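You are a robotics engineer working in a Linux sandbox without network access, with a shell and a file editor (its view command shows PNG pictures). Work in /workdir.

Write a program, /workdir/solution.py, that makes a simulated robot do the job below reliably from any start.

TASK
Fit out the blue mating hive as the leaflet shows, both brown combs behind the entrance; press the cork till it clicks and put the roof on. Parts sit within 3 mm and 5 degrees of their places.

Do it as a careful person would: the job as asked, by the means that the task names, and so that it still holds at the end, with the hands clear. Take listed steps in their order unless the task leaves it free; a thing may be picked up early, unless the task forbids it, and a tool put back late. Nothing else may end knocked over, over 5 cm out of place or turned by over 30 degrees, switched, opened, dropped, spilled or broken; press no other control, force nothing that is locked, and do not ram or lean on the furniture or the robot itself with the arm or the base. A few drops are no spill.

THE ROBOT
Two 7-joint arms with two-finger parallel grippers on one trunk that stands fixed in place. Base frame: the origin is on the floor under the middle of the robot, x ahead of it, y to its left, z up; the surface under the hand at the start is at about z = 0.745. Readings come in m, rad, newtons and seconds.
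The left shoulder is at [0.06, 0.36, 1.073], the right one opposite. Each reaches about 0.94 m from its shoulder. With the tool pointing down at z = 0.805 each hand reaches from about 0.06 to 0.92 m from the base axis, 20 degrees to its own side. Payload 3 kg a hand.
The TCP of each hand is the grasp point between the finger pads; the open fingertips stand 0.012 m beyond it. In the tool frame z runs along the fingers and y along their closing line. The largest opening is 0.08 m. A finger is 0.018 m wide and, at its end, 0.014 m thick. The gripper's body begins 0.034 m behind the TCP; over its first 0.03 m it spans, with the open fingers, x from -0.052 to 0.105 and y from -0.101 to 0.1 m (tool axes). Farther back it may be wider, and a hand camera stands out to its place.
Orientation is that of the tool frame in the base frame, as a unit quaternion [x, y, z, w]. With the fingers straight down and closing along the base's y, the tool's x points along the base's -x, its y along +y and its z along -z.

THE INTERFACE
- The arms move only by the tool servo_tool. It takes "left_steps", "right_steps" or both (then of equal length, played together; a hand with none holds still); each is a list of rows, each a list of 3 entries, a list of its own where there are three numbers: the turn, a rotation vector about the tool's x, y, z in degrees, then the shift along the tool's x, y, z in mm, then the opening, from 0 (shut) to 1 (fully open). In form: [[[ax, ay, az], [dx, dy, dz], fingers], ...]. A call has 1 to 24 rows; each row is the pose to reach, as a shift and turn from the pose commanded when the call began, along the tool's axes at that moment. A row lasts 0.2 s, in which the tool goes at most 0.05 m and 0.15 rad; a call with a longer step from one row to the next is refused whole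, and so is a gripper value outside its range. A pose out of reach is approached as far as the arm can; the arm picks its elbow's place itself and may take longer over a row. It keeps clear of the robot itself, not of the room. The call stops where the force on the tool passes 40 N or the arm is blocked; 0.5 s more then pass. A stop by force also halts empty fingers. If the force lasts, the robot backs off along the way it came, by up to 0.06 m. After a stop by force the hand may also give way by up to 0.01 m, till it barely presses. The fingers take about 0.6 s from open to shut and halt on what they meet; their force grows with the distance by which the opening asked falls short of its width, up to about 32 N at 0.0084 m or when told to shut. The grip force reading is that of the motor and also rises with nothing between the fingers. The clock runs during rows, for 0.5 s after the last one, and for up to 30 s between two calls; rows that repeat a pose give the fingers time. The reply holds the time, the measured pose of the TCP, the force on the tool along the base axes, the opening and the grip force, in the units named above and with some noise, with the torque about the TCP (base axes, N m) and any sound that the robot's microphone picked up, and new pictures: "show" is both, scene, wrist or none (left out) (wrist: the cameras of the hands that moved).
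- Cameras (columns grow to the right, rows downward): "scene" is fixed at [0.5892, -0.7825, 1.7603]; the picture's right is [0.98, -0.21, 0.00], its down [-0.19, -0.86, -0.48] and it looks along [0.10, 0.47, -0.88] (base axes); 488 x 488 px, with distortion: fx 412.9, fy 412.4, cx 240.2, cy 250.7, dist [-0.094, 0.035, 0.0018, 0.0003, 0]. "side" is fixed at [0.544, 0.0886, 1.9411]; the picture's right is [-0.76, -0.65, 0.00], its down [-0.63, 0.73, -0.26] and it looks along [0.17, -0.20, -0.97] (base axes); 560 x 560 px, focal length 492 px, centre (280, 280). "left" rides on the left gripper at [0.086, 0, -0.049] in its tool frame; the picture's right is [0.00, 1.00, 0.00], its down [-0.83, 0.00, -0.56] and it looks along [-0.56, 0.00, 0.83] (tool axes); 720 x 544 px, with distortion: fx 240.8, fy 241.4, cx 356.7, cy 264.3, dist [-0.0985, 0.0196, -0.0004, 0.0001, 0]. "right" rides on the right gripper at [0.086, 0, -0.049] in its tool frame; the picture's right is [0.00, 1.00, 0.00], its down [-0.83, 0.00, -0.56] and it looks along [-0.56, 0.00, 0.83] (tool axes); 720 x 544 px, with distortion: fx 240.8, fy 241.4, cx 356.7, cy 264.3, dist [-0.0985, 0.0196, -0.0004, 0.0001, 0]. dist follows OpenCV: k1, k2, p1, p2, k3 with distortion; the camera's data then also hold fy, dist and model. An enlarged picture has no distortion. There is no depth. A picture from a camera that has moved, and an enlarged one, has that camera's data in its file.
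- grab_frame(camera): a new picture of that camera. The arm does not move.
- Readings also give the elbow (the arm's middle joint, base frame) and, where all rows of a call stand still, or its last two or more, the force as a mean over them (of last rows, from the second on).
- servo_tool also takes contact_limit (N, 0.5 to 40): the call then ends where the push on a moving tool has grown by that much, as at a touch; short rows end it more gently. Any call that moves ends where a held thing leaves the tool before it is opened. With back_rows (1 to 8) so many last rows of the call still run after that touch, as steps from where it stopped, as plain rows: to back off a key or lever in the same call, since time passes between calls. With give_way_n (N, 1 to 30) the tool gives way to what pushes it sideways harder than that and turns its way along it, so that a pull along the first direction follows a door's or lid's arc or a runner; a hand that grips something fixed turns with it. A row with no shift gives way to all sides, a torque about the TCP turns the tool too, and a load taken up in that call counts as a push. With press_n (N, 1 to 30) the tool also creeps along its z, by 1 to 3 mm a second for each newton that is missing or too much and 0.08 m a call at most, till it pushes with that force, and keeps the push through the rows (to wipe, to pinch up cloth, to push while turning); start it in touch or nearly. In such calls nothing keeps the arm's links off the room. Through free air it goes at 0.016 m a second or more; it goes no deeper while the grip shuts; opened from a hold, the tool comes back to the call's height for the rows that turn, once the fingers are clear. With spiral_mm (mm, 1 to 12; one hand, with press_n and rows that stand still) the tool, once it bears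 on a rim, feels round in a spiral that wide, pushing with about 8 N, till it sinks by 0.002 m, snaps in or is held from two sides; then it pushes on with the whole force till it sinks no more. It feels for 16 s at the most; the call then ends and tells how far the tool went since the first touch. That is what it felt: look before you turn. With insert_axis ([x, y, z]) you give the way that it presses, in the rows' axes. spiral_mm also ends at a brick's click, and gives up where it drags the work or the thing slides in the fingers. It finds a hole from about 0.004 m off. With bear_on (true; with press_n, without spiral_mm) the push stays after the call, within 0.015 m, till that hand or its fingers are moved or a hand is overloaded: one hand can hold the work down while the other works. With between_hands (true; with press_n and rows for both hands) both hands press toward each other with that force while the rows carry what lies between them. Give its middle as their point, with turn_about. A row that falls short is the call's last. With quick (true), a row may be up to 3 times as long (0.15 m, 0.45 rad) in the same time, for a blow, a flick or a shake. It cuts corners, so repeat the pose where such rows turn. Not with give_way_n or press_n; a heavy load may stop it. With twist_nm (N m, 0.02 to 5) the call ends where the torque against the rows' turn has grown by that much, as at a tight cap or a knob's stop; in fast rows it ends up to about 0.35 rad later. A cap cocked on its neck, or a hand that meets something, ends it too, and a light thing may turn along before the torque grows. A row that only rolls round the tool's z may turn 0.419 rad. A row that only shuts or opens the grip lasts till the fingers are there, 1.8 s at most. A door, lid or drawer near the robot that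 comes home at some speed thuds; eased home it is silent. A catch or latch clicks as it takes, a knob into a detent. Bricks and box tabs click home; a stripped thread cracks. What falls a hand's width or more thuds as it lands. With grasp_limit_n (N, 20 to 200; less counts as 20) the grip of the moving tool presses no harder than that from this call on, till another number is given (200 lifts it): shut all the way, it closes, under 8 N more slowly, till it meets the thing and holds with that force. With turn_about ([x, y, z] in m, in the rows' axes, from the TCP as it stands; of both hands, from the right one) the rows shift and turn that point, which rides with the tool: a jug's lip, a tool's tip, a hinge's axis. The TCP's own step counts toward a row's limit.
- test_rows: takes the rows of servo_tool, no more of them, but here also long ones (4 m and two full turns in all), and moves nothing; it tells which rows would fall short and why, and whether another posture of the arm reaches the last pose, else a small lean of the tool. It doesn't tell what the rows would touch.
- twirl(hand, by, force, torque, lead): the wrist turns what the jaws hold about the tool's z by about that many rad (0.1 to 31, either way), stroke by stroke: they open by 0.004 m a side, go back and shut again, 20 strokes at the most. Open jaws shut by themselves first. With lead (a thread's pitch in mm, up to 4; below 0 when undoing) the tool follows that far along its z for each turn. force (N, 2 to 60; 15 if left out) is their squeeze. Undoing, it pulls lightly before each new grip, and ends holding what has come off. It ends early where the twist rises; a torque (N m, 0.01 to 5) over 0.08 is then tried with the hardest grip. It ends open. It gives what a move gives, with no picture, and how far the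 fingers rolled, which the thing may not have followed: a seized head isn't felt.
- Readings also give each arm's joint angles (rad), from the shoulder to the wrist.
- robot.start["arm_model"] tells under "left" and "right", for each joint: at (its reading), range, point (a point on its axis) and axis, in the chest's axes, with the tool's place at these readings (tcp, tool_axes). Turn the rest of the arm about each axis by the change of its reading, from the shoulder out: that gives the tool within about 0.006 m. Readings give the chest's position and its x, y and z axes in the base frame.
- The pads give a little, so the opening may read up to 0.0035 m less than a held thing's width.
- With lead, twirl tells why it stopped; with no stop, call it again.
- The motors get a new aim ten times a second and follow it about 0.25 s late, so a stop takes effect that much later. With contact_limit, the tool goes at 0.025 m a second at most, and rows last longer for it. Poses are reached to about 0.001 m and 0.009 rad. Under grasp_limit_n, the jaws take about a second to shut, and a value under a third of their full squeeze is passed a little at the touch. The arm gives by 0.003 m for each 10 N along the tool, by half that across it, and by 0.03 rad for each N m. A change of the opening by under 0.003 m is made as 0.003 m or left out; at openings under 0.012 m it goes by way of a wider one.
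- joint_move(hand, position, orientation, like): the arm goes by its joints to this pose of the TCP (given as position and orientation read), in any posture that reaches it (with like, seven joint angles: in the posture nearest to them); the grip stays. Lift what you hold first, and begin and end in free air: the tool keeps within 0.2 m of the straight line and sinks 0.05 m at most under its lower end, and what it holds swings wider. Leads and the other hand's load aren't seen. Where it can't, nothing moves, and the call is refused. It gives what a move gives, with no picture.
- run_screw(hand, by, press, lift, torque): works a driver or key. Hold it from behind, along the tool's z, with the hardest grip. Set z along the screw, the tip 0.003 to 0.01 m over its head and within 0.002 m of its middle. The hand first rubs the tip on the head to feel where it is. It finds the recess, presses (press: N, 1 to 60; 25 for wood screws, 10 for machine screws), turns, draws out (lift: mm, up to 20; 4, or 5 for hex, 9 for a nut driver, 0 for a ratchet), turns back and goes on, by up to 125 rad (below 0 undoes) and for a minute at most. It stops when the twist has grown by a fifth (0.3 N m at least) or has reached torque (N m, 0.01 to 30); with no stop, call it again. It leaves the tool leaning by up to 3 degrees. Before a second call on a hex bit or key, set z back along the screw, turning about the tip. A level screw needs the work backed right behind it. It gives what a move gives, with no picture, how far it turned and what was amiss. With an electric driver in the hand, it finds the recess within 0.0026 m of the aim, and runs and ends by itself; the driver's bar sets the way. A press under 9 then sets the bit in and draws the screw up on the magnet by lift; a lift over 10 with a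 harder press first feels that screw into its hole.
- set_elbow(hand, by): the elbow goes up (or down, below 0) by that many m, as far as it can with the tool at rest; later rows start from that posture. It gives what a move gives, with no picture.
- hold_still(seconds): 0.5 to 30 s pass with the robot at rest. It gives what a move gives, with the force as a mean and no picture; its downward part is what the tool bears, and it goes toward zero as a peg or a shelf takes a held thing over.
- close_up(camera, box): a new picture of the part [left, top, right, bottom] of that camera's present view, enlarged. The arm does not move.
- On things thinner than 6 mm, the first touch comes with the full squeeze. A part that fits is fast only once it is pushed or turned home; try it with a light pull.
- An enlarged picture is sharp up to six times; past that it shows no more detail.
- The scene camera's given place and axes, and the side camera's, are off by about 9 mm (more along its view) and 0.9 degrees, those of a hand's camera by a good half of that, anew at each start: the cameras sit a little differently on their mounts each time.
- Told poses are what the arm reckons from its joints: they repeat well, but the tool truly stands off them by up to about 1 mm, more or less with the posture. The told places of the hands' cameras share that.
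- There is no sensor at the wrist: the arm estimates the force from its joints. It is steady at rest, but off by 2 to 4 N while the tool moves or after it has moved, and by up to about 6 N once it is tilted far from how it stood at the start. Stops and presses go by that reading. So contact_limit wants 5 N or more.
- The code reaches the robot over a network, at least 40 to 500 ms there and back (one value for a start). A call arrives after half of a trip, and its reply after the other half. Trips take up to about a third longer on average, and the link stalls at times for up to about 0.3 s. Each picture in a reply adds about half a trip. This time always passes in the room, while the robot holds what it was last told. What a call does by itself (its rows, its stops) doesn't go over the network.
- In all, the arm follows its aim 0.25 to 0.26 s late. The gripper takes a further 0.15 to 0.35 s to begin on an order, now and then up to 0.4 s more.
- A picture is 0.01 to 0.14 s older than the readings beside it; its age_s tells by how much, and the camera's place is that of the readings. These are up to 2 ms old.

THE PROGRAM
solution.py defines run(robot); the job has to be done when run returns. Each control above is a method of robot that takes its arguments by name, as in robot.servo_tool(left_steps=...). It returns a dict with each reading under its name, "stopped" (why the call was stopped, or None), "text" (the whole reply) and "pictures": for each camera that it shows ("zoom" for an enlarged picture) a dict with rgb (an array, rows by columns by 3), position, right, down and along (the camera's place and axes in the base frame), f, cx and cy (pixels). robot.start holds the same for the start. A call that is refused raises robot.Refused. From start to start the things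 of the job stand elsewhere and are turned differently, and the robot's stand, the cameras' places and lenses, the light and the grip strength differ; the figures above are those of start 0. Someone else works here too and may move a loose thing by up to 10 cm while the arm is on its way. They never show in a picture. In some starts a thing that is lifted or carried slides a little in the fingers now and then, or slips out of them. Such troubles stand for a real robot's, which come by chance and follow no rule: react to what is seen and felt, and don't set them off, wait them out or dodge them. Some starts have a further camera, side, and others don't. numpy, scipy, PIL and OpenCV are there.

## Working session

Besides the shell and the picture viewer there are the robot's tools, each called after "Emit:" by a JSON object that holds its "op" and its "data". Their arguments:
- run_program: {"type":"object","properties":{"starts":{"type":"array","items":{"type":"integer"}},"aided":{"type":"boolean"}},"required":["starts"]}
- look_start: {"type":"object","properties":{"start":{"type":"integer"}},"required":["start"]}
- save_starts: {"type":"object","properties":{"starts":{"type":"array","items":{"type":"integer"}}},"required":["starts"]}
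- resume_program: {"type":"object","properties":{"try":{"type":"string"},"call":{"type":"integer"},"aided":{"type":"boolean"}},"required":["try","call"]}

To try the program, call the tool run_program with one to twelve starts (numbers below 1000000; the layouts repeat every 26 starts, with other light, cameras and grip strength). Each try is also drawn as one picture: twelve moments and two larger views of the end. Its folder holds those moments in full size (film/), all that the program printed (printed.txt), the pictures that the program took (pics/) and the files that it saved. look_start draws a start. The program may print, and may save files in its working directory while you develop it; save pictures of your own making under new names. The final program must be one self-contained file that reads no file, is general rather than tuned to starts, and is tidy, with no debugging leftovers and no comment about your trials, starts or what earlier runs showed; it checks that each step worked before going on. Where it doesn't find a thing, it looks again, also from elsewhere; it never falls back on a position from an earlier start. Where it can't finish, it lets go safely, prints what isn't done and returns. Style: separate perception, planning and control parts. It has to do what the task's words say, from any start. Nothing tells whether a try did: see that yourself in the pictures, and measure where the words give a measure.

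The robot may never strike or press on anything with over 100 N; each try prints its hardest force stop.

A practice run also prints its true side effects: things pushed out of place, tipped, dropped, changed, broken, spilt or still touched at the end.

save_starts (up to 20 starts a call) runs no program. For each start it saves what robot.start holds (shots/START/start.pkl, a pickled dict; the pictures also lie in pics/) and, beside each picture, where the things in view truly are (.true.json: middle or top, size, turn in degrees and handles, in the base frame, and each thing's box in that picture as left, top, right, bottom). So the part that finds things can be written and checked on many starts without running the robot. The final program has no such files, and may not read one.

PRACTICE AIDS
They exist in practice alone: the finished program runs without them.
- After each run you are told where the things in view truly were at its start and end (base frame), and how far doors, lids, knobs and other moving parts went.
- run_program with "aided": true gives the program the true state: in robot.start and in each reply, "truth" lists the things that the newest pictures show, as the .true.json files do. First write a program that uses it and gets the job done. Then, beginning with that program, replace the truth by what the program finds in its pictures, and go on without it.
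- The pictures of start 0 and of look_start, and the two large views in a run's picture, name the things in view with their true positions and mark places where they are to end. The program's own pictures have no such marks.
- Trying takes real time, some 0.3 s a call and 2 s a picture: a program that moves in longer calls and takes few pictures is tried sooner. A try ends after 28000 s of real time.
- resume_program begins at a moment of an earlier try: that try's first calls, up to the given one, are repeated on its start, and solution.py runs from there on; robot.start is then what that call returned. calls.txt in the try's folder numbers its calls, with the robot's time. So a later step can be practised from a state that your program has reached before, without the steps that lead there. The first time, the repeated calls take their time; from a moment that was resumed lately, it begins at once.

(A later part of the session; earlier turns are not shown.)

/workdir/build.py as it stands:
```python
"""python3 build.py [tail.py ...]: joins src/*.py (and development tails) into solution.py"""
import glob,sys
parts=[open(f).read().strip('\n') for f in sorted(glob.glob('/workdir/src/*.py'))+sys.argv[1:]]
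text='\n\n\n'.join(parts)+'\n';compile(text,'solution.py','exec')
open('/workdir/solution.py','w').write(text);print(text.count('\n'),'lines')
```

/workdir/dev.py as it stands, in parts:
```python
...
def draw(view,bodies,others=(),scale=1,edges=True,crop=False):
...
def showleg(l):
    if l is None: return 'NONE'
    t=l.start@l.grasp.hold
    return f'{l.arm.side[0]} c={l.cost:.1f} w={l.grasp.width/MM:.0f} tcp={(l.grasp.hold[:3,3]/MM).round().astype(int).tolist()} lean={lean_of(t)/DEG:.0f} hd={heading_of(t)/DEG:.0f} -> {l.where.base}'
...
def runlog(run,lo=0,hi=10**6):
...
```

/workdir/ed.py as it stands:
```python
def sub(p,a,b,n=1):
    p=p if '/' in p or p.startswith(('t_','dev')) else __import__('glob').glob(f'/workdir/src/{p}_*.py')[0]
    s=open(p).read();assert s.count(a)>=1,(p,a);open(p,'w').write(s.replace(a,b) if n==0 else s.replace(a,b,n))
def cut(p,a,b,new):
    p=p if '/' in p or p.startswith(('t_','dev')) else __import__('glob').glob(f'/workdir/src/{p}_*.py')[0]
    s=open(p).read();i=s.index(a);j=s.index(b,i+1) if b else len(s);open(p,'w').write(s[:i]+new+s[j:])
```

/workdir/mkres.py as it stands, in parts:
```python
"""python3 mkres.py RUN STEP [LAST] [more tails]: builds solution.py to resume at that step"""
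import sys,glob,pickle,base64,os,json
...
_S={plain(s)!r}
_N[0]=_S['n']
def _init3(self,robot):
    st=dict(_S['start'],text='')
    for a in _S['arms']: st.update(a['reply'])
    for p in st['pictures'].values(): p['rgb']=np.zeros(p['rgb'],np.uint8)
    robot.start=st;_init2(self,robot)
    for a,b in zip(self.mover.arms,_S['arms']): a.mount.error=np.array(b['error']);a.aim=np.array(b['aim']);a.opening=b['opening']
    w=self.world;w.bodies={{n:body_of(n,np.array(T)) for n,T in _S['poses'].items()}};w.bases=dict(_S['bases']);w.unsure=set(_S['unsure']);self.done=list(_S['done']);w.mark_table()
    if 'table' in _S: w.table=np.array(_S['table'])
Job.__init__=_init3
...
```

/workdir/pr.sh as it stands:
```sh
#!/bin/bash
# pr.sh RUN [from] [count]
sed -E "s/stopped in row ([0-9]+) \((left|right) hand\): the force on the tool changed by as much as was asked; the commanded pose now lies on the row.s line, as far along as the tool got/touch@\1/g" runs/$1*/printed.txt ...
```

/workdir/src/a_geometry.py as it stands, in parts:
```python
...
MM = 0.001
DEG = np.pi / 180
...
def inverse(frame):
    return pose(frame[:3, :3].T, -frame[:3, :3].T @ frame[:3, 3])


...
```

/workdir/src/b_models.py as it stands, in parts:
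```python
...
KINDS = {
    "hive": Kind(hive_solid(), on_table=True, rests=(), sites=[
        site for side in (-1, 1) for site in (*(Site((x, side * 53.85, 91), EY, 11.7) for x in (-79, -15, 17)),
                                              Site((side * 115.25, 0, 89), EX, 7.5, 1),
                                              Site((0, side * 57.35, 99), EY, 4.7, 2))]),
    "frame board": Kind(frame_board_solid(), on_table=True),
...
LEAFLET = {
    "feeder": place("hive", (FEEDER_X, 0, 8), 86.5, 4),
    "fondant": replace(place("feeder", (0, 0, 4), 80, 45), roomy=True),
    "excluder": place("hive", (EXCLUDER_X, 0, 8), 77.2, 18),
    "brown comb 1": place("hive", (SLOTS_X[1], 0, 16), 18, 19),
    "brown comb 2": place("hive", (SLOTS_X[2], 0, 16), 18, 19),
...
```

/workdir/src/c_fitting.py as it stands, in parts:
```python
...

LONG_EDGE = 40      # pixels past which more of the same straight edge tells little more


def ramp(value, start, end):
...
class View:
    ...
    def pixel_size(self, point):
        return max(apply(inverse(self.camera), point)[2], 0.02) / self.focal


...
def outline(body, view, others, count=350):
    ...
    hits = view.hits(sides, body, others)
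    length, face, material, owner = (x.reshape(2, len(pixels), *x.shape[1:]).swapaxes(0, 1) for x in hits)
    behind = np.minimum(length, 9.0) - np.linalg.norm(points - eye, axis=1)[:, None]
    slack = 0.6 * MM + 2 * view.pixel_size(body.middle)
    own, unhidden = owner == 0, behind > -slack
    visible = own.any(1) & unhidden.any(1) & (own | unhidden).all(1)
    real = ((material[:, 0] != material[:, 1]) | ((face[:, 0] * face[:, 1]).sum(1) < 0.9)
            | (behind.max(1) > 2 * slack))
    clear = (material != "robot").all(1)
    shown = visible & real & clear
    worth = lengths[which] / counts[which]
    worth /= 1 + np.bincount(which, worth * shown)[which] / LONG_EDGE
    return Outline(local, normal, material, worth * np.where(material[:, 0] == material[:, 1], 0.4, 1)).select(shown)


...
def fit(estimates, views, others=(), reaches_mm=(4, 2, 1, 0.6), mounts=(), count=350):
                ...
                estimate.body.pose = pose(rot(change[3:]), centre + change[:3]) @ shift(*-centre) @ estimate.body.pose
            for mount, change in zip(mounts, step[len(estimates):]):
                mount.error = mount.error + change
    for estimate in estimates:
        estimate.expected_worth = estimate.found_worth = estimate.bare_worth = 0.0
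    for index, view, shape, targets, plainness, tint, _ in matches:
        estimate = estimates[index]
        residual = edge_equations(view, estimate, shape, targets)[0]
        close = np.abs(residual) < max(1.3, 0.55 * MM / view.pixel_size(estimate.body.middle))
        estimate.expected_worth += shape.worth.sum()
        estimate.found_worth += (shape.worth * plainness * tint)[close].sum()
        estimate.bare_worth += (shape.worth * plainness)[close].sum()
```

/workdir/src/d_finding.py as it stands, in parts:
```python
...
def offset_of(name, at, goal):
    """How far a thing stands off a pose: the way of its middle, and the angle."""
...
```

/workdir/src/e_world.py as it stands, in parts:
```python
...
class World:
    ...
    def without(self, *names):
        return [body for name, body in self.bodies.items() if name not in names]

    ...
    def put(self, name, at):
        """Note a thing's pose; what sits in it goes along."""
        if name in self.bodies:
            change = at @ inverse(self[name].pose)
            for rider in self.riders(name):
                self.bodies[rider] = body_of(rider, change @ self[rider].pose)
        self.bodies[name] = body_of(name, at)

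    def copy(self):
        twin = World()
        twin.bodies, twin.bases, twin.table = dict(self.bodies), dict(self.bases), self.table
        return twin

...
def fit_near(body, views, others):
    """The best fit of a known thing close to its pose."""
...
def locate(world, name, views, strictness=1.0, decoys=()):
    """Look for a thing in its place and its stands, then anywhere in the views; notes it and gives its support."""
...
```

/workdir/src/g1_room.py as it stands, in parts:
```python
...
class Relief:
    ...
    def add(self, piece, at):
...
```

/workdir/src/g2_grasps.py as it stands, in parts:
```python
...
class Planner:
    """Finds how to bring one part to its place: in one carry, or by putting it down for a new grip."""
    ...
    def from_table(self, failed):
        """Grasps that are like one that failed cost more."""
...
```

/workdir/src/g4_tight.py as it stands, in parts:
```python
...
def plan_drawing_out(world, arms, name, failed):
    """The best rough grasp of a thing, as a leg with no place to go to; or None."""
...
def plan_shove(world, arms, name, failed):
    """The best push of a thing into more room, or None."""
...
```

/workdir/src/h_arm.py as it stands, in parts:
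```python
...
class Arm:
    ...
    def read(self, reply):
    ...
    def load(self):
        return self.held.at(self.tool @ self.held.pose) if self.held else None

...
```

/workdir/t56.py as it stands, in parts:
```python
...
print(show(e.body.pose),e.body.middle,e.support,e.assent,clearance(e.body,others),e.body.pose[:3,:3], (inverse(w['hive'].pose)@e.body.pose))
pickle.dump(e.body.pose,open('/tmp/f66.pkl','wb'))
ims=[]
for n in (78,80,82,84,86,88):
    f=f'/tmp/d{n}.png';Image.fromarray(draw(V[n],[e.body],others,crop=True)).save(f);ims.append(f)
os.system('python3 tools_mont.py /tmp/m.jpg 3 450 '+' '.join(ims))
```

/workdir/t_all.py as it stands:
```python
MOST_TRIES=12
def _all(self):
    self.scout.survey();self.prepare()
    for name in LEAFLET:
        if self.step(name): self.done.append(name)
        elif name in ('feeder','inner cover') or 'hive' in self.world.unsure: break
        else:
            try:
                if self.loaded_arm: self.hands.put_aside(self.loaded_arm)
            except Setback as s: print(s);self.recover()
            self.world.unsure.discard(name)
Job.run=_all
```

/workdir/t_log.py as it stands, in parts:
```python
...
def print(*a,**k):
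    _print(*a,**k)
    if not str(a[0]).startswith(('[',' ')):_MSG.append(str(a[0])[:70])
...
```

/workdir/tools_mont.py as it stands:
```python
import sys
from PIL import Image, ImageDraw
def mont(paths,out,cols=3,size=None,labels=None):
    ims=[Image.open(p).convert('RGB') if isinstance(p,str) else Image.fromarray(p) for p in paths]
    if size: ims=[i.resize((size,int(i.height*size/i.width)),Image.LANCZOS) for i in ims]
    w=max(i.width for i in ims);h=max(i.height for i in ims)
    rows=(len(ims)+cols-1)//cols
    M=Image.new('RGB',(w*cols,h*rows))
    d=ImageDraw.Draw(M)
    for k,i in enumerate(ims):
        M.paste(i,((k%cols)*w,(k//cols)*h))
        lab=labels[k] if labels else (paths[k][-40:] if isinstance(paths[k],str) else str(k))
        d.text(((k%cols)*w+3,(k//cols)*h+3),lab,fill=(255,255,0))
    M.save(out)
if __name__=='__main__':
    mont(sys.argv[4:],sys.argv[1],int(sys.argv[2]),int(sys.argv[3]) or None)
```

View /tmp/m.jpg

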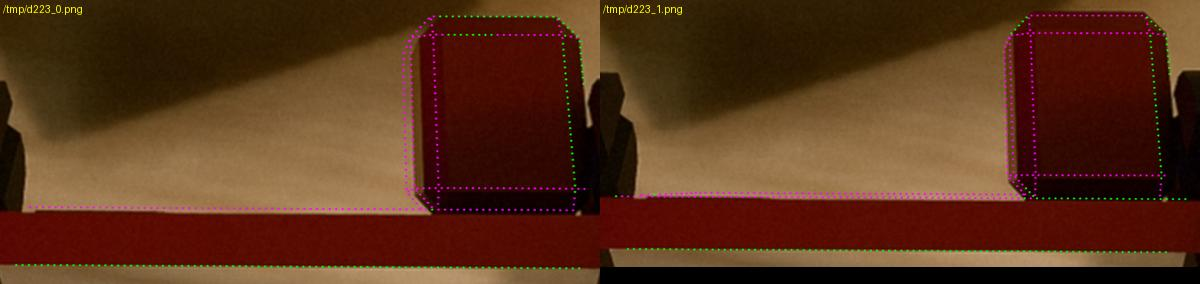

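```bash
cd /workdir && cat src/g4_tight.py; cat t50.py
```

```text
# ======================================================================================
# Planning, part 5: drawing a part out of a tight spot by a rough grasp, and setting it down
# ======================================================================================

DRAW = 60 * MM      # this far the part is drawn back along the fingers before it is lifted
SURE_DRAW = 4.0     # a rough grasp that costs more is the last resort


def rough_grasps(body, turn):
    """Grasps with the tool turned like this, by which the jaws would shut on two opposite spots of a thing."""
    solid, into = body.solid, inverse(turn) @ body.pose
    skin = apply(into, solid.skin(solid.radius / 20))
    sturdy = Solid(piece for piece in solid.pieces if piece.material not in DELICATE)
    delicate = sturdy.gaps(solid.skin(solid.radius / 20), 1 * MM) > 0.5 * MM
    tips = np.vstack([apply(into, solid.skin(solid.radius / 4))[:, ::2] + (0, depth * MM) for depth in (0, 5)])
    tips = np.unique(np.round(tips / (2 * MM)), axis=0) * 2 * MM
    aside, behind = np.abs(skin[:, 0] - tips[:, :1]), tips[:, 1:] - skin[:, 2]
    lane = (aside < 9.5 * MM) & (behind > -1 * MM)
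    pad = (aside < 6.5 * MM) & (behind > 2.5 * MM) & (behind < 18 * MM)
    for k in np.flatnonzero(pad.any(1)):
        low, high = skin[lane[k], 1].min(), skin[lane[k], 1].max()
        touched = [pad[k] & (np.abs(skin[:, 1] - end) < 1.2 * MM) for end in (low, high)]
        if touched[0].any() and touched[1].any() and 2 * MM < high - low < 60 * MM:
            spots = [skin[side] for side in touched]
            skew = norm((spots[0].mean(0) - spots[1].mean(0))[::2]) / (high - low)
            if skew < 0.5:
                hold = inverse(into) @ shift(tips[k, 0], (low + high) / 2, tips[k, 1] - 11.8 * MM)
                shallow = ramp(tips[k, 1] - max(spot[:, 2].min() for spot in spots), 9 * MM, 3 * MM)
                gently = delicate[touched[0] | touched[1]].any()
                yield Grasp(hold, high - low, high - low + 7 * MM, 4 * skew + 2 * shallow + 5 * gently, DRAW, 1.0,
                            20 if gently else 200)


@functools.lru_cache(maxsize=None)
def slabs_of(*pieces):
    """Boxes that hold these pieces and all behind them: the low and the high corner across, and the front."""
    slabs = []
    for piece in pieces:
        skin, extent = Solid([piece]).skin(2 * MM), -np.inf
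        for front in np.arange(piece.points[:, 2].max(), piece.points[:, 2].min() + 0.1 * MM, -4 * MM):
            part = skin[skin[:, 2] > front - 4.1 * MM, :2]
            if np.ptp(part, axis=0).sum() > extent + 3 * MM:
                slabs.append([None, None, front])
                extent = np.ptp(part, axis=0).sum()
            slabs[-1][:2] = part.min(0), part.max(0)
    return slabs


class Shaft:
    """How deep the gripper, turned one way, can come in along its fingers, at each place across them."""
    CELL, HALF = np.array([1, 2]) * MM, np.array([230, 130])
    ACROSS = (np.stack(np.indices(2 * HALF), -1) - HALF) * CELL

    def __init__(self, turn, obstacles):
        self.into, fingers = inverse(turn), finger_solid(0).pieces
        depths = ((TABLE - turn[2, 3] - self.ACROSS @ turn[2, :2]) / turn[2, 2]).astype(np.float32)
        local = apply(self.into, obstacles)
        np.minimum.at(depths, self.cells(local), local[:, 2].astype(np.float32))
        self.palm, *self.fingers = (functools.reduce(np.minimum, (self.sunk(depths, *slab) for slab in slabs_of(*part)))
                                    for part in (PALM.pieces, fingers[:3], fingers[3:]))

    def cells(self, local):
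        cells = np.clip(np.rint(local[..., :2] / self.CELL).astype(int) + self.HALF, 0, 2 * self.HALF - 1)
        return cells[..., 0], cells[..., 1]

    def sunk(self, depths, low, high, front):
        low, high = np.floor(low / self.CELL).astype(int), np.ceil(high / self.CELL).astype(int)
        return np.roll(cv2.erode(depths, np.ones(high - low + 1), anchor=(0, 0)), -low, (0, 1)) - front

    def free(self, points, opening, margin=0.0):
        """Whether the TCP can come to these points, also if it is off by the margin."""
        result = True
        for aside in {-margin, margin}:
            local = apply(self.into, points) + (aside, 0, 0.5 * MM + margin / 2)
            spread = np.multiply.outer(opening / 2, EY)
            for depths, offset in ((self.palm, 0), (self.fingers[0], -spread), (self.fingers[1], spread)):
                result = result & (depths[self.cells(local + offset)] > local[..., 2])
        return result


class Nook:
    """The surroundings of a thing that is hard to get at, and the ways in which the nearest tool may be turned."""

    def __init__(self, world, arms, name, failed):
        self.body = body = world[name]
        others = world.without(name, *world.riders(name))
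        self.relief, self.arm = Relief(others), min(arms, key=lambda arm: arm.chain.span(body.middle))
        self.others = [other for other in others if norm(other.middle - body.middle) < other.solid.radius + 0.25]
        skins = np.vstack([np.empty((0, 3)), *(apply(other.pose, other.solid.skin(3 * MM)) for other in self.others)])
        self.obstacles = skins[(np.linalg.norm(skins - body.middle, axis=1) < 0.25) & (skins[:, 2] > TABLE + 4 * MM)]
        turns = np.array([tool_pose(body.middle, heading) @ pose(rot(EY, lean))
                          for heading in headings_of(world) for lean in np.arange(-42, 43, 6) * DEG])
        self.turns = [(turn, strain + 2 * sum(angle_between(turn, body.pose @ old.hold) < 20 * DEG for old in failed))
                      for turn, strain in zip(turns, self.arm.chain.strain(turns)) if strain < np.inf]

    def can_come(self, tool, opening, *onward):
        """Whether the arm can come down behind this pose, and reach it and the further ones."""
        back = tool @ shift(z=-DRAW)
        return (self.relief.gripper_rise(back[None], opening, 1)[0] <= 0
                and self.arm.chain.reaches(np.array([at_least(back, CARRY_LEVEL), tool, *onward]), self.relief).all())

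    def can_draw(self, grasp):
        """Whether the thing has room to come out along the fingers, and to be lifted from there."""
        body = self.body
        tools = np.array([body.pose @ grasp.hold @ shift(z=-back) for back in np.linspace(0, DRAW, 5)])
        load = apply(inverse(grasp.hold), body.solid.skin(body.solid.radius / 8))
        return (self.relief.rise(tools[-1:], load, 2)[0] <= 0 and self.can_come(tools[0], grasp.opening)
                and least_gap(apply_all(tools[1:], load), self.others) > -2 * MM)


def plan_drawing_out(world, arms, name, failed):
    """The best rough grasp of a thing, as a leg with no place to go to; or None."""
    nook, body, legs = Nook(world, arms, name, failed), world[name], []
    for turn, strain in nook.turns:
        grasps = list(rough_grasps(body, turn))
        if grasps:
            shaft, points = Shaft(turn, nook.obstacles), apply(body.pose, [grasp.hold[:3, 3] for grasp in grasps])
            widths, openings = np.array([(grasp.width, grasp.opening) for grasp in grasps]).T
            free = shaft.free(points, widths) & shaft.free(points, openings)
            costs = strain + 2 * ~shaft.free(points, openings, 2 * MM)
            legs += [Leg(grasps[k].cost + costs[k], nook.arm, grasps[k], body.pose, None) for k in np.flatnonzero(free)]
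    return next((leg for leg in sorted(legs, key=lambda leg: leg.cost) if nook.can_draw(leg.grasp)), None)


@dataclass
class Shove:
    """A push with the side of a fingertip, or of both: the tool's pose behind the thing, and its way from there."""
    cost: float
    arm: object
    tool: np.ndarray
    opening: float
    way: np.ndarray


def shoves_along(nook, turn, ways, costs):
    """The best few pushes of a thing along these ways with the tool turned like this."""
    body, radius, step = nook.body, nook.body.solid.radius, 2 * MM
    skin = apply(body.pose, body.solid.skin(2 * MM))
    shaft, touching = Shaft(turn, nook.obstacles), Shaft(turn, skin)
    which, aside, height, finger = (grid.ravel() for grid in np.meshgrid(
        np.arange(len(ways)), np.linspace(-0.75, 0.75, 19), np.array([2, 6, 10]) * MM, (-1, 0, 1)))
    ahead, left, lengths = unit(ways)[which], np.cross(EZ, unit(ways))[which], np.linalg.norm(ways, axis=1)[which]
    closing, openings = turn[:3, 1], WIDEST * np.abs(finger)
    costs = (costs[which] + 4 * np.abs(aside) + height / (6 * MM) + 0.5 * np.abs(finger)
             + 3 * np.abs((ahead @ closing) * (left @ closing)))
    tips = np.r_[body.middle[:2], skin[:, 2].min() + 9 * MM * norm(turn[:2, 2])] + height[:, None] * EZ
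    lanes = (tips + radius * aside[:, None] * left - 11.8 * MM * turn[:3, 2]
             - (WIDEST / 2 + 7.5 * MM) * finger[:, None] * closing)

    def free(depths, chosen, along, margin):
        points = lanes[chosen, None] + along[..., None] * ahead[chosen, None]
        return depths.free(points, openings[chosen, None], margin)
    chosen = np.flatnonzero(free(shaft, slice(None), np.zeros(1), 0)[:, 0])
    run_up = np.arange(-radius - 30 * MM, 0, step)
    first = (~free(touching, chosen, run_up, 1.5 * MM)).argmax(1) - 2
    chosen, starts = chosen[first >= 0], run_up[first[first >= 0]]
    along = starts[:, None] + np.linspace(0, 1, 22) * (lengths[chosen, None] + 2 * step)
    costs = costs[chosen] + np.where(free(shaft, chosen, along, 0).all(1), 0, np.inf)
    costs += 1.5 * ~free(shaft, chosen, along, 2.5 * MM).all(1)
    for k in np.argsort(costs)[:min(np.isfinite(costs).sum(), 3)]:
        start, end = lanes[chosen[k]] + along[k, [0, -1], None] * ahead[chosen[k]]
        yield Shove(costs[k], nook.arm, pose(turn[:3, :3], start), openings[chosen[k]], end - start)


def plan_shove(world, arms, name, failed):
    """The best push of a thing into more room, or None."""
    nook, best = Nook(world, arms, name, failed), None
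    ways, costs = ways_out(world, nook.arm, name, (0.02, 0.045, 0.08))
    for turn, strain in sorted(nook.turns, key=lambda option: option[1]):
        hopeful = costs + strain < (best.cost if best else np.inf)
        for shove in shoves_along(nook, turn, ways[hopeful], costs[hopeful] + strain) if hopeful.any() else ():
            if (not best or shove.cost < best.cost) and nook.can_come(
                    shove.tool, shove.opening, moved(shove.tool, shove.way)):
                best = shove
    return best


def plan_clearing(world, arms, name, failed):
    """A neighbour without which a thing could be drawn or pushed out, and a leg that lifts it; or None."""
    def way_to(other):
        return norm(world[other].middle - world[name].middle)
    loose = [other for other in world.bodies if other in LEAFLET and other != name and world.root(other) != "hive"
             and KINDS[other].rests and not KINDS[other].lid and way_to(other) < 0.16]
    for other in sorted(loose, key=way_to)[:3]:
        trial, lift = world.copy(), Planner(world, arms, other, LEAFLET[other]).lifting()
        trial.take(other)
        leg = lift and plan_drawing_out(trial, arms, name, failed)
        if lift and ((leg and leg.cost <= SURE_DRAW) or plan_shove(trial, arms, name, failed)):
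            return other, lift
    return None


def tippings(kind, load, tool):
    """Turns of a part in the hand: for each one, how the part would come to rest if it were let go like that."""
    yield np.eye(4), np.eye(4)
    for up in kind.rests:
        whole = pose(align(load.pose[:3, :3] @ up, EZ))
        turns = np.array([between(np.eye(4), whole, share) for share in np.linspace(0, 1, 19)])
        turns = turns[np.flatnonzero(np.r_[True, lean_of(turns[1:] @ tool) < 36 * DEG])[-1]:]
        heights = -apply_all(turns, load.corners - load.middle)[..., 2].min(1)
        if angle_between(turns[0], np.eye(4)) > 20 * DEG and (np.diff(heights) < 0).all():
            yield turns[0], whole


def plan_setting_down(planner, arm):
    """The tool's pose that sets the part in the hand down where, and tipped as, it can best be taken on from.

    Where there is no room for it, it goes back to where it came from.
    """
    load, options, rated = arm.load, [], []
    for k, (tip, rest) in enumerate(tippings(planner.kind, load, arm.tool)):
        for turn in (pose(rot(EZ, yaw)) for yaw in np.arange(0, 360, 30) * DEG):
            resting = (turn @ rest @ load.pose)[:3, :3]
            for at, cost in level_poses(planner.world, planner.relief, [arm], load.solid, resting):
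                landed = load.at(at)
                let_go = pose((turn @ tip @ load.pose)[:3, :3], landed.middle) @ shift(*-load.solid.centre)
                tool = set_down(load.solid, let_go, landed.corners[:, 2].min() + 1.5 * MM) @ inverse(arm.held.pose)
                rise = max(float(planner.relief.gripper_rise(tool[None], arm.grasp.opening, 1)[0]), 0)
                cost += min(arm.chain.strain(tool[None])[0], 9) + rise / (2 * MM) + 2 * (k > 0)
                options.append((cost, at, moved(tool, EZ * rise)))
    for cost, at, tool in sorted(options, key=lambda option: option[0]):
        if arm.chain.reaches(np.array([tool, at_least(tool, CARRY_LEVEL)]), planner.relief).all():
            taking = planner.costs(planner.taking(at))
            if (taking + planner.endings).min() < REGRASP_COST:
                return tool
            rated.append((cost + min((taking + planner.detours).min(), 60), tool))
    back = moved(arm.source, EZ * 1 * MM) @ inverse(arm.held.pose)
    return min(rated, key=lambda option: option[0])[1] if rated else back
from dev import *
S=pickle.load(open('runs/039_start60/snaps.pkl','rb'))['gate']
V,ms=runlog('039_start60',186,230)
class R: start=dict(S['start'])
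import copy
R.start['pictures']={k:dict(v,rgb=np.zeros(v['rgb'])) for k,v in S['start']['pictures'].items()}
for a in S['arms']:R.start.update(a['reply'])
R.start['text']=''
A=[Arm(R,h) for h in('left','right')]
for n in (198,219):
    w=V[n].world;w.table=S['table'];P=Planner(w,A,'gate',LEAFLET['gate']);t=time.time()
    print(n,show(w['gate'].pose),w['gate'].pose[:3,1],'endings',P.endings.min(1),'taking',P.costs(P.taking(w['gate'].pose)).min(1),'detours',P.detours.min(1))
    print('draw',plan_drawing_out(w,A,'gate',[]),'shove',plan_shove(w,A,'gate',[]))
    print('trouble',trouble_with(w,A,w['hive'].pose),[ (show(at),round(trouble_with(w,A,at),1)) for at in hive_moves(w,A)[:6]],time.time()-t)
S0=pickle.load(open('runs/039_start60/snaps.pkl','rb'))['feeder'];w=World();w.bodies={k:body_of(k,T) for k,T in S0['poses'].items()};w.bases=S0['bases'];w.table=S0['table']
print({k:(b.middle*1000).round().tolist() for k,b in w.bodies.items() if KINDS[k].on_table or KINDS[k].lid})
print('start trouble',trouble_with(w,A,w['hive'].pose),[ (show(at),round(trouble_with(w,A,at),1),showleg(Planner(w,A,'hive',Place(None,at)).from_table([]))) for at in hive_moves(w,A)[:6]])
```

```bash
cd /workdir && ./pr.sh 040_start66 20 70 150
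```

```text
[26 654s] follow feeder True 0.50/330 a0.50 [-3.6  0.5  1. ] [-0.3  2.7  0.1] 
[28 666s] follow feeder True 0.48/338 a0.48 [-0.  -0.1  0.2] [-0.1  0.  -0. ] 
[30 673s] grip -> width 3.0 F [-1.1 -0.6  0.7]
[35 703s] follow hive True 0.77/1089 a0.77 [ 1.3 -0.1  0. ] [-0.1 -0.   0.1] 
[37 713s] pin 0.75 [ 0.7 -2.5  1.3] [-0.02 -0.04 -0.01]
[37 715s] load feeder 0.46/553 [ 0.1 -0.  -0. ] [ 0.1  0.1 -0.2] 
[40 736s] insert -> True above seat [0.3 0.  0.6] [-0.1  0.1 -0.1] F [ 0.3 -1.8 -0.5]
[43 742s] follow hive True 0.72/1457 a0.72 [ 0.2 -0.3  0.1] [0. 0. 0.] 
[43 743s] SEAT feeder 0.44/258 off 1.0mm 0.2deg [ 0.4  1.  -0. ] [-0.   0.  -0.2] 
[43 743s] share feeder 0.70
[43 743s] step =========== fondant [ 0.1  0.2 -0.1] [0.2 0.6 0.2]
[47 755s] locate fondant 0.80  [ 663. -529.  791.] yaw 166 
[53 779s] locate fondant 0.74  [ 663. -529.  790.] yaw 71 
[53 779s] from_table -> r c=6.3 w=36 tcp=[0, 0, 63] lean=1 hd=-2 to feeder lean=0 hd=-5
[55 789s] follow fondant True 0.92/269 a0.92 [-0.1  2.1 -0.4] [ 1.9 -0.2  0.2] 
[57 793s] follow fondant True 0.87/260 a0.87 [ 0.2 -0.2  0.4] [-0.   0.1 -0.1] 
[59 801s] grip -> width 32.8 F [-0.7  0.   1.6]
[60 805s]    reply stopped in row 10 (right hand): the held thing left the tool; the commanded pose is now the measured one stopped in row 10 (right h
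fondant: the right arm did not get there: stopped in row 10 (right hand): the held thing left the tool; the commanded pose is now the measured one
[64 816s] locate fondant 0.96  [ 644. -515.  790.] yaw 76 
[64 816s] from_table -> r c=6.3 w=36 tcp=[0, 0, 63] lean=0 hd=-14 to feeder lean=0 hd=-5
[66 821s] follow fondant True 0.94/270 a0.94 [-0.1  0.3 -0. ] [ 0.7 -0.   0.1] 
[68 825s] follow fondant True 0.94/261 a0.94 [ 0.2 -0.   0.2] [-0.4  0.  -0. ] 
[70 832s] grip -> width 32.2 F [ 0.5  0.2 -0.5]
[72 845s]    reply stopped in row 18 (right hand): the held thing left the tool; the commanded pose is now the measured one stopped in row 18 (right h
fondant: the right arm did not get there: stopped in row 18 (right hand): the held thing left the tool; the commanded pose is now the measured one
[76 854s] follow hive True 0.77/2883 a0.77 [-0.8 -1.1 -0.3] [-0.1 -0.1 -0.3] 
[76 856s] SEAT fondant 0.00/998 off 0.0mm 0.0deg [ 0.  0. -0.] [-0. -0. -0.] 
[76 856s] share fondant 0.00
[76 859s] locate fondant 0.47  [ 683. -258.  798.] yaw 7 
[82 887s] locate fondant 0.39  [ 678. -246.  803.] yaw 175 
[90 922s] locate fondant 0.00    
[102 958s] follow hive True 0.75/4748 a0.75 [-0.3  0.1  0.1] [ 0.2 -0.1  0.1] 
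[102 959s] follow frame board True 0.71/2034 a0.71 [ 0.2  0.2 -0.7] [0.  0.1 0.1] 
[102 959s] follow gate True 0.76/323 a0.76 [ 0.3 -0.3 -0.3] [-0.  -0.  -0.2] 
[102 959s] follow cell holder True 0.77/193 a0.77 [ 2.5 -4.1 -0.3] [-5.7 -1.2 -0.6] 
[102 959s] follow roof True 0.87/1203 a0.87 [ 0.4 -0.4 -0.2] [-0.  -0.4  0.2] 
[102 959s] follow inner cover True 0.84/984 a0.84 [-0.  -0.1  0.2] [-0.2 -0.1 -0. ] 
[102 959s] follow roof board True 0.89/339 a0.89 [ 0.5  0.  -1. ] [-0.  -0.   0.1] 
[102 967s] locate fondant 0.39  [859. 236. 781.] yaw 176 
[106 986s] locate fondant 0.00    
[112 1011s] locate fondant 0.00    
[120 1048s] locate fondant 0.00    
[120 1057s] locate fondant 0.00    
[132 1097s] follow hive True 0.63/4405 a0.63 [-1.  -0.   0.8] [-0.3  0.4 -0.2] 
[132 1103s] follow frame board True 0.61/1305 a0.61 [ 0.1 -0.3  0.8] [-0.1 -0.2  0.3] 
[132 1107s] follow gate True 0.60/258 a0.60 [-1.2 -0.4 -0.9] [ 0.2  1.3 -0.5] 
[132 1108s] follow cell holder True 0.73/113 a0.73 [-0.3  0.2 -0.2] [-0.1 -0.2 -0. ] 
[132 1108s] follow roof True 0.83/916 a0.83 [-0.8 -0.4 -0.3] [-0.   0.6 -0.2] 
[132 1108s] follow inner cover True 0.89/919 a0.89 [-0.5 -0.1  0.7] [-0.1  0.9  0.2] 
[132 1109s] follow roof board True 0.81/372 a0.81 [-0.2  0.6 -0.2] [ 0.1  0.2 -0.2] 
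[132 1118s] locate fondant 0.30  [ 678. -245.  793.] yaw 4 
[136 1144s] locate fondant 0.00    
[142 1173s] locate fondant 0.00    
[150 1215s] locate fondant 0.00    
[150 1222s] locate fondant 0.36  [1003. -161.  791.] yaw 154 
[155 1253s] locate fondant 0.41  [1103. -151.  783.] yaw 165 
[161 1275s] locate fondant 0.00    
[161 1279s] locate fondant 0.00    
[172 1311s] follow hive True 0.76/3419 a0.76 [ 1.  -0.6 -0.3] [-0.  -0.3  0.2] 
[172 1312s] follow frame board True 0.74/1581 a0.74 [0.4 0.1 0.2] [ 0.3  0.2 -0.4] 
[172 1312s] follow gate True 0.70/358 a0.70 [ 0.  -0.3  0.2] [ 0.5 -0.8  1.2] 
[172 1312s] follow cell holder True 0.77/147 a0.77 [0.3 0.6 0.3] [ 0.9 -0.7  0.1] 
[172 1312s] follow roof True 0.79/956 a0.79 [ 0.9 -0.6 -0.4] [ 0.  -0.5  0.1] 
[172 1312s] follow inner cover True 0.85/694 a0.85 [ 0.6  0.1 -1.1] [ 0.4 -0.7 -0.2] 
[172 1312s] follow roof board True 0.76/291 a0.76 [-0.1 -0.4 -0.3] [-0.1 -0.2  0.1] 
[172 1320s] locate fondant 0.40  [ 680. -257.  804.] yaw -9 
[176 1338s] locate fondant 0.00    
[182 1365s] locate fondant 0.00    
[190 1406s] locate fondant 0.00    
```

```bash
cd /workdir && cat > t60.py <<'E'
from dev import *
S=pickle.load(open('runs/040_start66/snaps.pkl','rb'))['fondant']
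V,ms=runlog('040_start66',72,92)
class R: start=dict(S['start'])
R.start['pictures']={k:dict(v,rgb=np.zeros(v['rgb'])) for k,v in S['start']['pictures'].items()}
for a in S['arms']:R.start.update(a['reply'])
R.start['text']=''
A=[Arm(R,h) for h in('left','right')]
w=V[82].world;w.table=S['table'];w.put('fondant',pickle.load(open('/tmp/f66.pkl','rb')))
print(inverse(w['hive'].pose)@w['fondant'].pose, KINDS['fondant'].solid.low,KINDS['fondant'].solid.high,KINDS['hive'].solid.low,KINDS['hive'].solid.high)
P=Planner(w,A,'fondant',LEAFLET['fondant']);t=time.time()
print(showleg(P.from_table([])),time.time()-t)
l=plan_drawing_out(w,A,'fondant',[]);print(l and showleg(replace(l,where=LEAFLET['fondant'])),time.time()-t)
print(plan_shove(w,A,'fondant',[]))
fs=[]
for n in (74,76,78,80,82,85,88,90):
    f=f'/tmp/d{n}.png';Image.fromarray(draw(V[n],[w['fondant']],w.without('fondant'))).save(f);fs.append(f)
os.system('python3 tools_mont.py /tmp/m.jpg 4 400 '+' '.join(fs))
E
python3 t60.py; sed -n 1,259p src/b_models.py | grep -n -A22 "^KINDS\|^COLOURS" | head -90
```

```text
[[ 0.007 -0.783  0.622 -0.08 ]
 [ 1.     0.013  0.005  0.013]
 [-0.012  0.622  0.783  0.033]
 [ 0.     0.     0.     1.   ]] [-0.018 -0.039  0.   ] [0.018 0.039 0.066] [-0.119 -0.085  0.   ] [0.119 0.06  0.1  ]
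NONE 0.13274455070495605
r c=0.7 w=36 tcp=[0, 41, 65] lean=30 hd=88 -> feeder 7.984591007232666
None
20:COLOURS = {
21-    "blue": Colour(205, 28, (0.10, 0.22)),
22-    "red": Colour(6, 11, (0.55, 0.72)),
23-    "purple": Colour(293, 38, (0.30, 0.45)),
24-    "green": Colour(118, 38, (0.30, 0.45)),
25-    "yellow": Colour(47, 9, (0.58, 0.70)),
26-    "orange": Colour(27, 11, (0.62, 0.96), (30, 55)),
27-    "white": Colour(0, 400, (0.52, 0.20), (50, 90), False),
28-    "brown": Colour(25, 16, (0.15, 0.35), (175, 140), False),
29-}
30-
31-DELICATE = ("wax",)
32-
33-SLOTS_X = (-95, -63, -31, 1, 33)
34-EXCLUDER_X, FEEDER_X, ENTRANCE_X = 52, 85, -47
35-RACK_X, RACK_Y = (-63, -20, 23, 66, 109), 65
36-
37-
38-def hive_solid():
39-    pieces = [box((-119, 119), (-59.7, 59.7), (0, 8), "blue"),
40-              box((ENTRANCE_X - 40, ENTRANCE_X + 40), (-85, -59.7), (1.5, 7.7), "blue")]
41-    gaps = [(x - 9.7, x + 9.7) for x in SLOTS_X] + [(EXCLUDER_X - 2.7, EXCLUDER_X + 2.7)]
42-    ends = [-111.5, *itertools.chain(*gaps), 111.5]
--
162:KINDS = {
163-    "hive": Kind(hive_solid(), on_table=True, rests=(), sites=[
164-        site for side in (-1, 1) for site in (*(Site((x, side * 53.85, 91), EY, 11.7) for x in (-79, -15, 17)),
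165-                                              Site((side * 115.25, 0, 89), EX, 7.5, 1),
166-                                              Site((0, side * 57.35, 99), EY, 4.7, 2))]),
167-    "frame board": Kind(frame_board_solid(), on_table=True),
168-    "roof board": Kind(Solid([box((-135, 135), (-145, 145), (0, 12), "wood")]), spins=2, on_table=True),
169-    "feeder": Kind(feeder_solid(), "orange", 2, [
170-        Site((23.5, 0, 77), EX, 3), Site((0, 45, 77), EY, 3, 1),
171-        *(Site((0, y, z), EX, 50, 1) for y in (0, 32) for z in (12, 42, 74))], rests=(EZ, EY)),
172-    "fondant": Kind(Solid([rounded((-17.7, 17.7), (-39, 39), (0, 66), 5, "white")]), "white", 2, [
173-        Site((0, 0, 58), EX, 36), Site((0, 29, 33), EX, 36, 1), Site((7, 0, 33), EZ, 66, 1),
174-        *(Site((0, y, 54), EX, 36, 1) for y in (-29, 29))], rests=(EZ, EY), flips=True, squeeze=20),
175-    "excluder": Kind(Solid([box((-2, 2), (-47, 47), (0, 84), "green")]), "green", 2, [
176-        Site((0, 0, 76), EX, 4), *(Site((0, 40, z), EX, 4, 2) for z in (42, 76))], rests=(), flats=(), flips=True),
177-    "brown comb 1": BROWN_COMB, "brown comb 2": BROWN_COMB,
178-    "yellow frame 1": YELLOW_FRAME, "yellow frame 2": YELLOW_FRAME, "yellow frame 3": YELLOW_FRAME,
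179-    "gate": Kind(Solid([box((-20, 20), (-2, 2), (0, 52), "red"), bevelled((-8, 8), (-19, -1.9), (36, 52), 2, "red")]),
180-                 "red", 1, [Site((0, -12.5, 45), EX, 16, step=7.5),
181-                            Site((0, 0, 8), EY, 4, 1), Site((0, -8.5, 44), EY, 21, 1),
182-                            *(Site((0, 0, z), EX, 40, 0.5) for z in (12, 28, 42)),
183-                            *(Site((x, 0, 18), EY, 4, 1) for x in (-13, 13)),
184-                            *(Site((x, 0, 26), EZ, 52, 1.5) for x in (-13, 13))],
```

View /tmp/m.jpg

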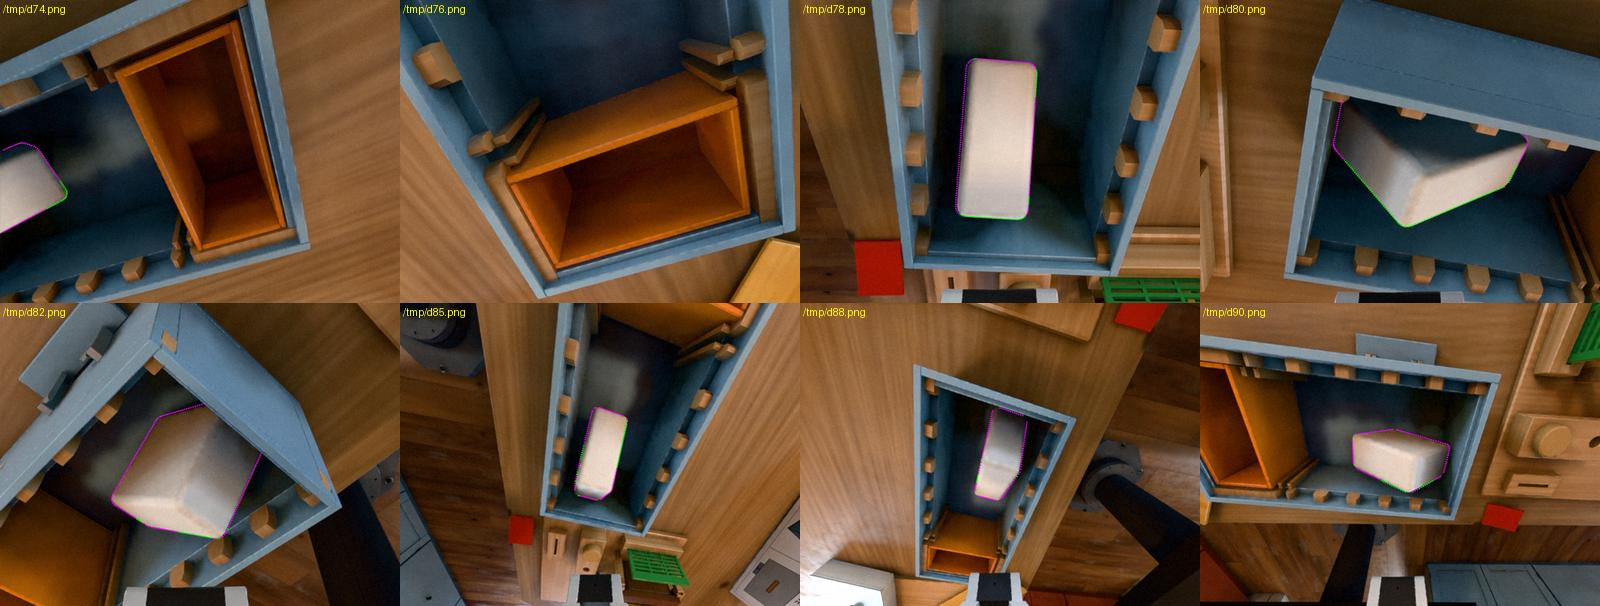

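```bash
cd /workdir && python3 - <<'E'
from ed import *
sub('c','''        close = np.abs(residual) < max(1.3, 0.55 * MM / view.pixel_size(estimate.body.middle))
''','''        shaded = (np.sort(shape.materials, axis=1) == SOFT_EDGE).all(1)
        slack = np.where(shaded, 1.4, 0.55) * MM / view.pixel_size(estimate.body.middle)
        close = np.abs(residual) < np.maximum(slack, 1.3)
''')
sub('c','''LONG_EDGE = 40      # pixels past which more of the same straight edge tells little more
''','''LONG_EDGE = 40                  # pixels past which more of the same straight edge tells little more
SOFT_EDGE = ("blue", "white")   # the fondant's rounded rim fades into the shade of the hive
''')
E
cat > t61.py <<'E'
from dev import *
V,ms=runlog('040_start66',72,192)
w=V[82].world;T=pickle.load(open('/tmp/f66.pkl','rb'));w.put('fondant',T)
for n in (74,76,78,80,82,85,88,90,134,136,174,176):
    if n in V:
        e=fit_near(w['fondant'],[V[n]],w.without('fondant'));print(n,f'{e.support:.2f} {e.assent:.2f} {e.expected_worth:.0f}',((e.body.middle-w['fondant'].middle)*1000).round(1))
print(sorted(V))
for ns in ((74,76),(74,76,78,80,82),(74,76,78,80,82,85,88,90),(134,136),(174,176)):
    w2=w.copy();w2.put('fondant',V[ns[-1]].world['fondant'].pose);r=locate(w2,'fondant',[V[n] for n in ns]);print(ns,round(r,2),((w2['fondant'].middle-w['fondant'].middle)*1000).round(1),offset_of('fondant',w2['fondant'].pose,T)[1]/DEG)
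E
python3 t61.py; grep -n -B3 -A8 "least_support" src/b_models.py
```

```text
74 0.27 0.54 130 [-0.1 -0.1  0. ]
76 0.00 0.00 0 [0. 0. 0.]
78 0.54 0.55 219 [ 0.3 -0.7 -0.6]
80 0.53 0.54 174 [-0.1  0.1  0.2]
82 0.24 0.55 194 [-0.2  0.1 -0.3]
85 0.35 0.52 151 [ 0.  -0.9 -1.3]
88 0.11 0.53 149 [ 0.2 -0.2 -0.4]
90 0.20 0.54 157 [ 0.5  0.2 -0.1]
134 0.17 0.46 273 [-0.2 -0.1 -0.4]
136 0.23 0.51 247 [ 0.1  0.4 -0.3]
174 0.12 0.48 274 [-0.3  0.1 -0.4]
176 0.21 0.54 236 [-0.2  0.2 -0.2]
[74, 76, 78, 80, 82, 85, 88, 90, 92, 94, 98, 100, 102, 104, 106, 108, 110, 112, 114, 117, 120, 123, 125, 128, 130, 132, 134, 136, 138, 140, 142, 145, 148, 150, 153, 155, 157, 159, 161, 163, 165, 168, 170, 172, 174, 176, 178, 180, 182, 185, 188, 190]
(74, 76) 0.51 [  4.7 -12.4  -5.2] 21.922709302613722
(74, 76, 78, 80, 82) 0.42 [-0.1  0.1 -0. ] 1.0930317360888726
(74, 76, 78, 80, 82, 85, 88, 90) 0.0 [-0.1  0.1 -0. ] 1.0930314261873164
(134, 136) 0.0 [ -0.4   0.6 -10.3] 15.53005301495639
(174, 176) 0.0 [  2. -11.   1.] 85.45626967261944
146-    squeeze: float = 200    # the hardest grip that it may be given, in N
147-
148-    @property
149:    def least_support(self):
150-        """How well pictures have to bear it out; the plain outline of a lid is easily met by chance."""
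151-        return 0.62 if self.lid else 0.38
152-
153-
154-def frame_kind(colour, comb_half):
155-    sites = [Site((0, 0, 72), EX, 18), Site((0, 25, 72), EX, 18, 1.5), Site((0, 46, 72), EX, 18, 2.5),
156-             Site((4, 54, 72), EZ, 12, 3), Site((-4, 54, 72), EZ, 12, 3)]
157-    return Kind(frame_solid(colour, comb_half), colour, 2, sites, rests=(unit((0, 66, 9.5)),), flats=(EX,))
```

```bash
cd /workdir && python3 - <<'E'
from ed import *
sub('c','''        shaded = (np.sort(shape.materials, axis=1) == SOFT_EDGE).all(1)
        slack = np.where(shaded, 1.4, 0.55) * MM / view.pixel_size(estimate.body.middle)
        close = np.abs(residual) < np.maximum(slack, 1.3)
''','''        slack = np.where((shape.materials == "shade").any(1), 1.4, 0.55) * MM
        close = np.abs(residual) < np.maximum(slack / view.pixel_size(estimate.body.middle), 1.3)
''')
sub('c','''LONG_EDGE = 40                  # pixels past which more of the same straight edge tells little more
SOFT_EDGE = ("blue", "white")   # the fondant's rounded rim fades into the shade of the hive
''','''LONG_EDGE = 40      # pixels past which more of the same straight edge tells little more
''')
sub('c','''    clear = (material != "robot").all(1)
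''','''    material[(material == "blue") & (material[:, ::-1] == "white")] = "shade"   # a pale, rounded rim fades into it
    clear = (material != "robot").all(1)
''')
E
python3 t61.py
```

```text
74 0.59 0.59 130 [-0.2 -0.4 -0.1]
76 0.00 0.00 0 [0. 0. 0.]
78 0.91 0.91 219 [ 0.3  0.3 -1.3]
80 0.65 0.65 174 [-0.3  0.1  0.4]
82 0.62 0.62 194 [-0.7  0.6 -0.8]
85 0.89 0.89 152 [-0.  -0.1 -0.6]
88 0.72 0.72 148 [ 0.1  1.  -2.1]
90 0.56 0.56 157 [-0.2  0.3 -0.6]
134 0.51 0.51 273 [-0.3 -0.2 -0.4]
136 0.47 0.51 247 [-0.1  0.2  0. ]
174 0.53 0.53 274 [-0.2  0.1 -0.7]
176 0.47 0.54 236 [-0.1  0.4 -0.6]
[74, 76, 78, 80, 82, 85, 88, 90, 92, 94, 98, 100, 102, 104, 106, 108, 110, 112, 114, 117, 120, 123, 125, 128, 130, 132, 134, 136, 138, 140, 142, 145, 148, 150, 153, 155, 157, 159, 161, 163, 165, 168, 170, 172, 174, 176, 178, 180, 182, 185, 188, 190]
(74, 76) 0.9 [  5.3 -13.5  -8.5] 17.820467683924193
(74, 76, 78, 80, 82) 0.74 [-0.2 -0.  -0.1] 1.1489321861246882
(74, 76, 78, 80, 82, 85, 88, 90) 0.75 [-0.2 -0.  -0.1] 1.1869756026262492
(134, 136) 0.42 [ 13.4   5.5 -12. ] 36.36329768334624
(174, 176) 0.47 [ 7.  10.6 -8.9] 33.150314998522305
```

```bash
cd /workdir && python3 - <<'E'
s=open('mkres.py').read()
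s=s.replace("_N[0]=_S['n']","_AT={int(os.environ.get('AT',0))};_N[0]=_AT or _S['n']")
s=s.replace("    for p in st['pictures'].values()","    if _AT: st.update({{k:v for k,v in robot.start.items() if k.startswith(('left_','right_'))}})\n    for p in st['pictures'].values()")
s=s.replace("    w=self.world;w.bodies","    for a in self.mover.arms if _AT else (): a.aim=a.tool;a.opening=a.width\n    w=self.world;w.bodies")
s=s.replace("    if 'table' in _S","    if _AT: w.unsure.add({step!r})\n    if 'table' in _S")
open('mkres.py','w').write(s)
E
AT=72 python3 mkres.py 040_start66 fondant fondant; sed -n 70,75p runs/040_start66/calls.txt | cut -c1-150
```

```text
3260 lines
resume 040_start66 call 43
70 187.7 s servo_tool
71 190.3 s servo_tool
72 194.8 s servo_tool
73 196.5 s servo_tool
74 196.6 s close_up
75 200.2 s servo_tool
```

Emit:
{"op": "resume_program", "data": {"try": "040_start66", "call": 72}}

```text
start 66: the program ran to its end; ended at 713 s after 185 calls; force stops 0; side effects: none; picture: runs/041_start66/film.png
truly, at the start (base frame, m): mating hive body middle [0.708, -0.188, 0.795], turned 85.0 degrees; yellow foundation frame middle [0.801, -0.495, 0.804], turned -92.0 degrees; brown comb frame middle [0.796, -0.624, 0.804], turned -92.0 degrees; brown comb frame middle [0.803, -0.452, 0.804], turned -92.0 degrees; yellow foundation frame middle [0.8, -0.538, 0.804], turned -92.0 degrees; yellow foundation frame middle [0.798, -0.581, 0.804], turned -92.0 degrees; queen excluder middle [0.805, -0.399, 0.799], turned -92.0 degrees; hive feeder middle [0.66, -0.609, 0.799], turned -92.0 degrees; bee fondant middle [0.663, -0.529, 0.79], turned -92.0 degrees; entrance gate middle [0.567, -0.413, 0.75], turned 0.0 degrees;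 inner cover middle [0.66, 0.129, 0.767], turned 53.0 degrees; queen cell holder middle [0.714, -0.498, 0.766], turned 13.0 degrees; hive roof middle [0.944, 0.182, 0.784], turned -95.0 degrees; feed hole cork middle [0.695, -0.4, 0.794], turned -92.0 degrees; frame board middle [0.736, -0.512, 0.79], turned -92.0 degrees; hive roof board middle [0.785, 0.215, 0.751], turned -87.0 degrees
truly, at the end (base frame, m): mating hive body middle [0.709, -0.189, 0.795], turned 85.0 degrees; yellow foundation frame middle [0.801, -0.495, 0.804], turned -92.0 degrees; brown comb frame middle [0.796, -0.624, 0.804], turned -92.0 degrees; brown comb frame middle [0.803, -0.452, 0.804], turned -92.0 degrees; yellow foundation frame middle [0.8, -0.538, 0.804], turned -92.0 degrees; yellow foundation frame middle [0.798, -0.581, 0.804], turned -92.0 degrees; queen excluder middle [0.805, -0.399, 0.799], turned -92.0 degrees; hive feeder middle [0.705, -0.103, 0.795], turned -95.0 degrees; bee fondant middle [0.648, -0.607, 0.79], turned -29.0 degrees; entrance gate middle [0.567, -0.413, 0.75], turned 0.0 degrees; inner cover middle [0.66, 0.129, 0.767], turned 53.0 degrees; queen cell holder middle [0.714, -0.498, 0.766], turned 13.0 degrees; hive roof middle [0.944, 0.182, 0.784], turned -95.0 degrees; feed hole cork middle [0.695, -0.4, 0.794], turned -92.0 degrees; frame board middle [0.736, -0.512, 0.79], turned -92.0 degrees
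                                                                                                                                                                                                                                                                                                                                                                                                                                                                                                                                                                                                                                                                                                                                                                                                                                                                                                                                                                                                                                                                                                                                                                                                                                                                                                                                                                                                                                                                                                                                                                                                                                                                                                                                                                                                                                                                                                                                                                                                                                                                                                                                                                    e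 it was|fondant: the fondant is not where it was|fondant: the jaws missed the fondant|fondant: the jaws missed the fondant|fondant: the jaws missed the fondant|fondant: the jaws missed the fondant|fondant: the jaws missed the fondant|fondant: the jaws missed the fondant|fondant: the jaws missed the fondant|fondant: the jaws missed the fondant|fondant: the jaws missed the fondant|Not done: fondant
[257 914s] end
```

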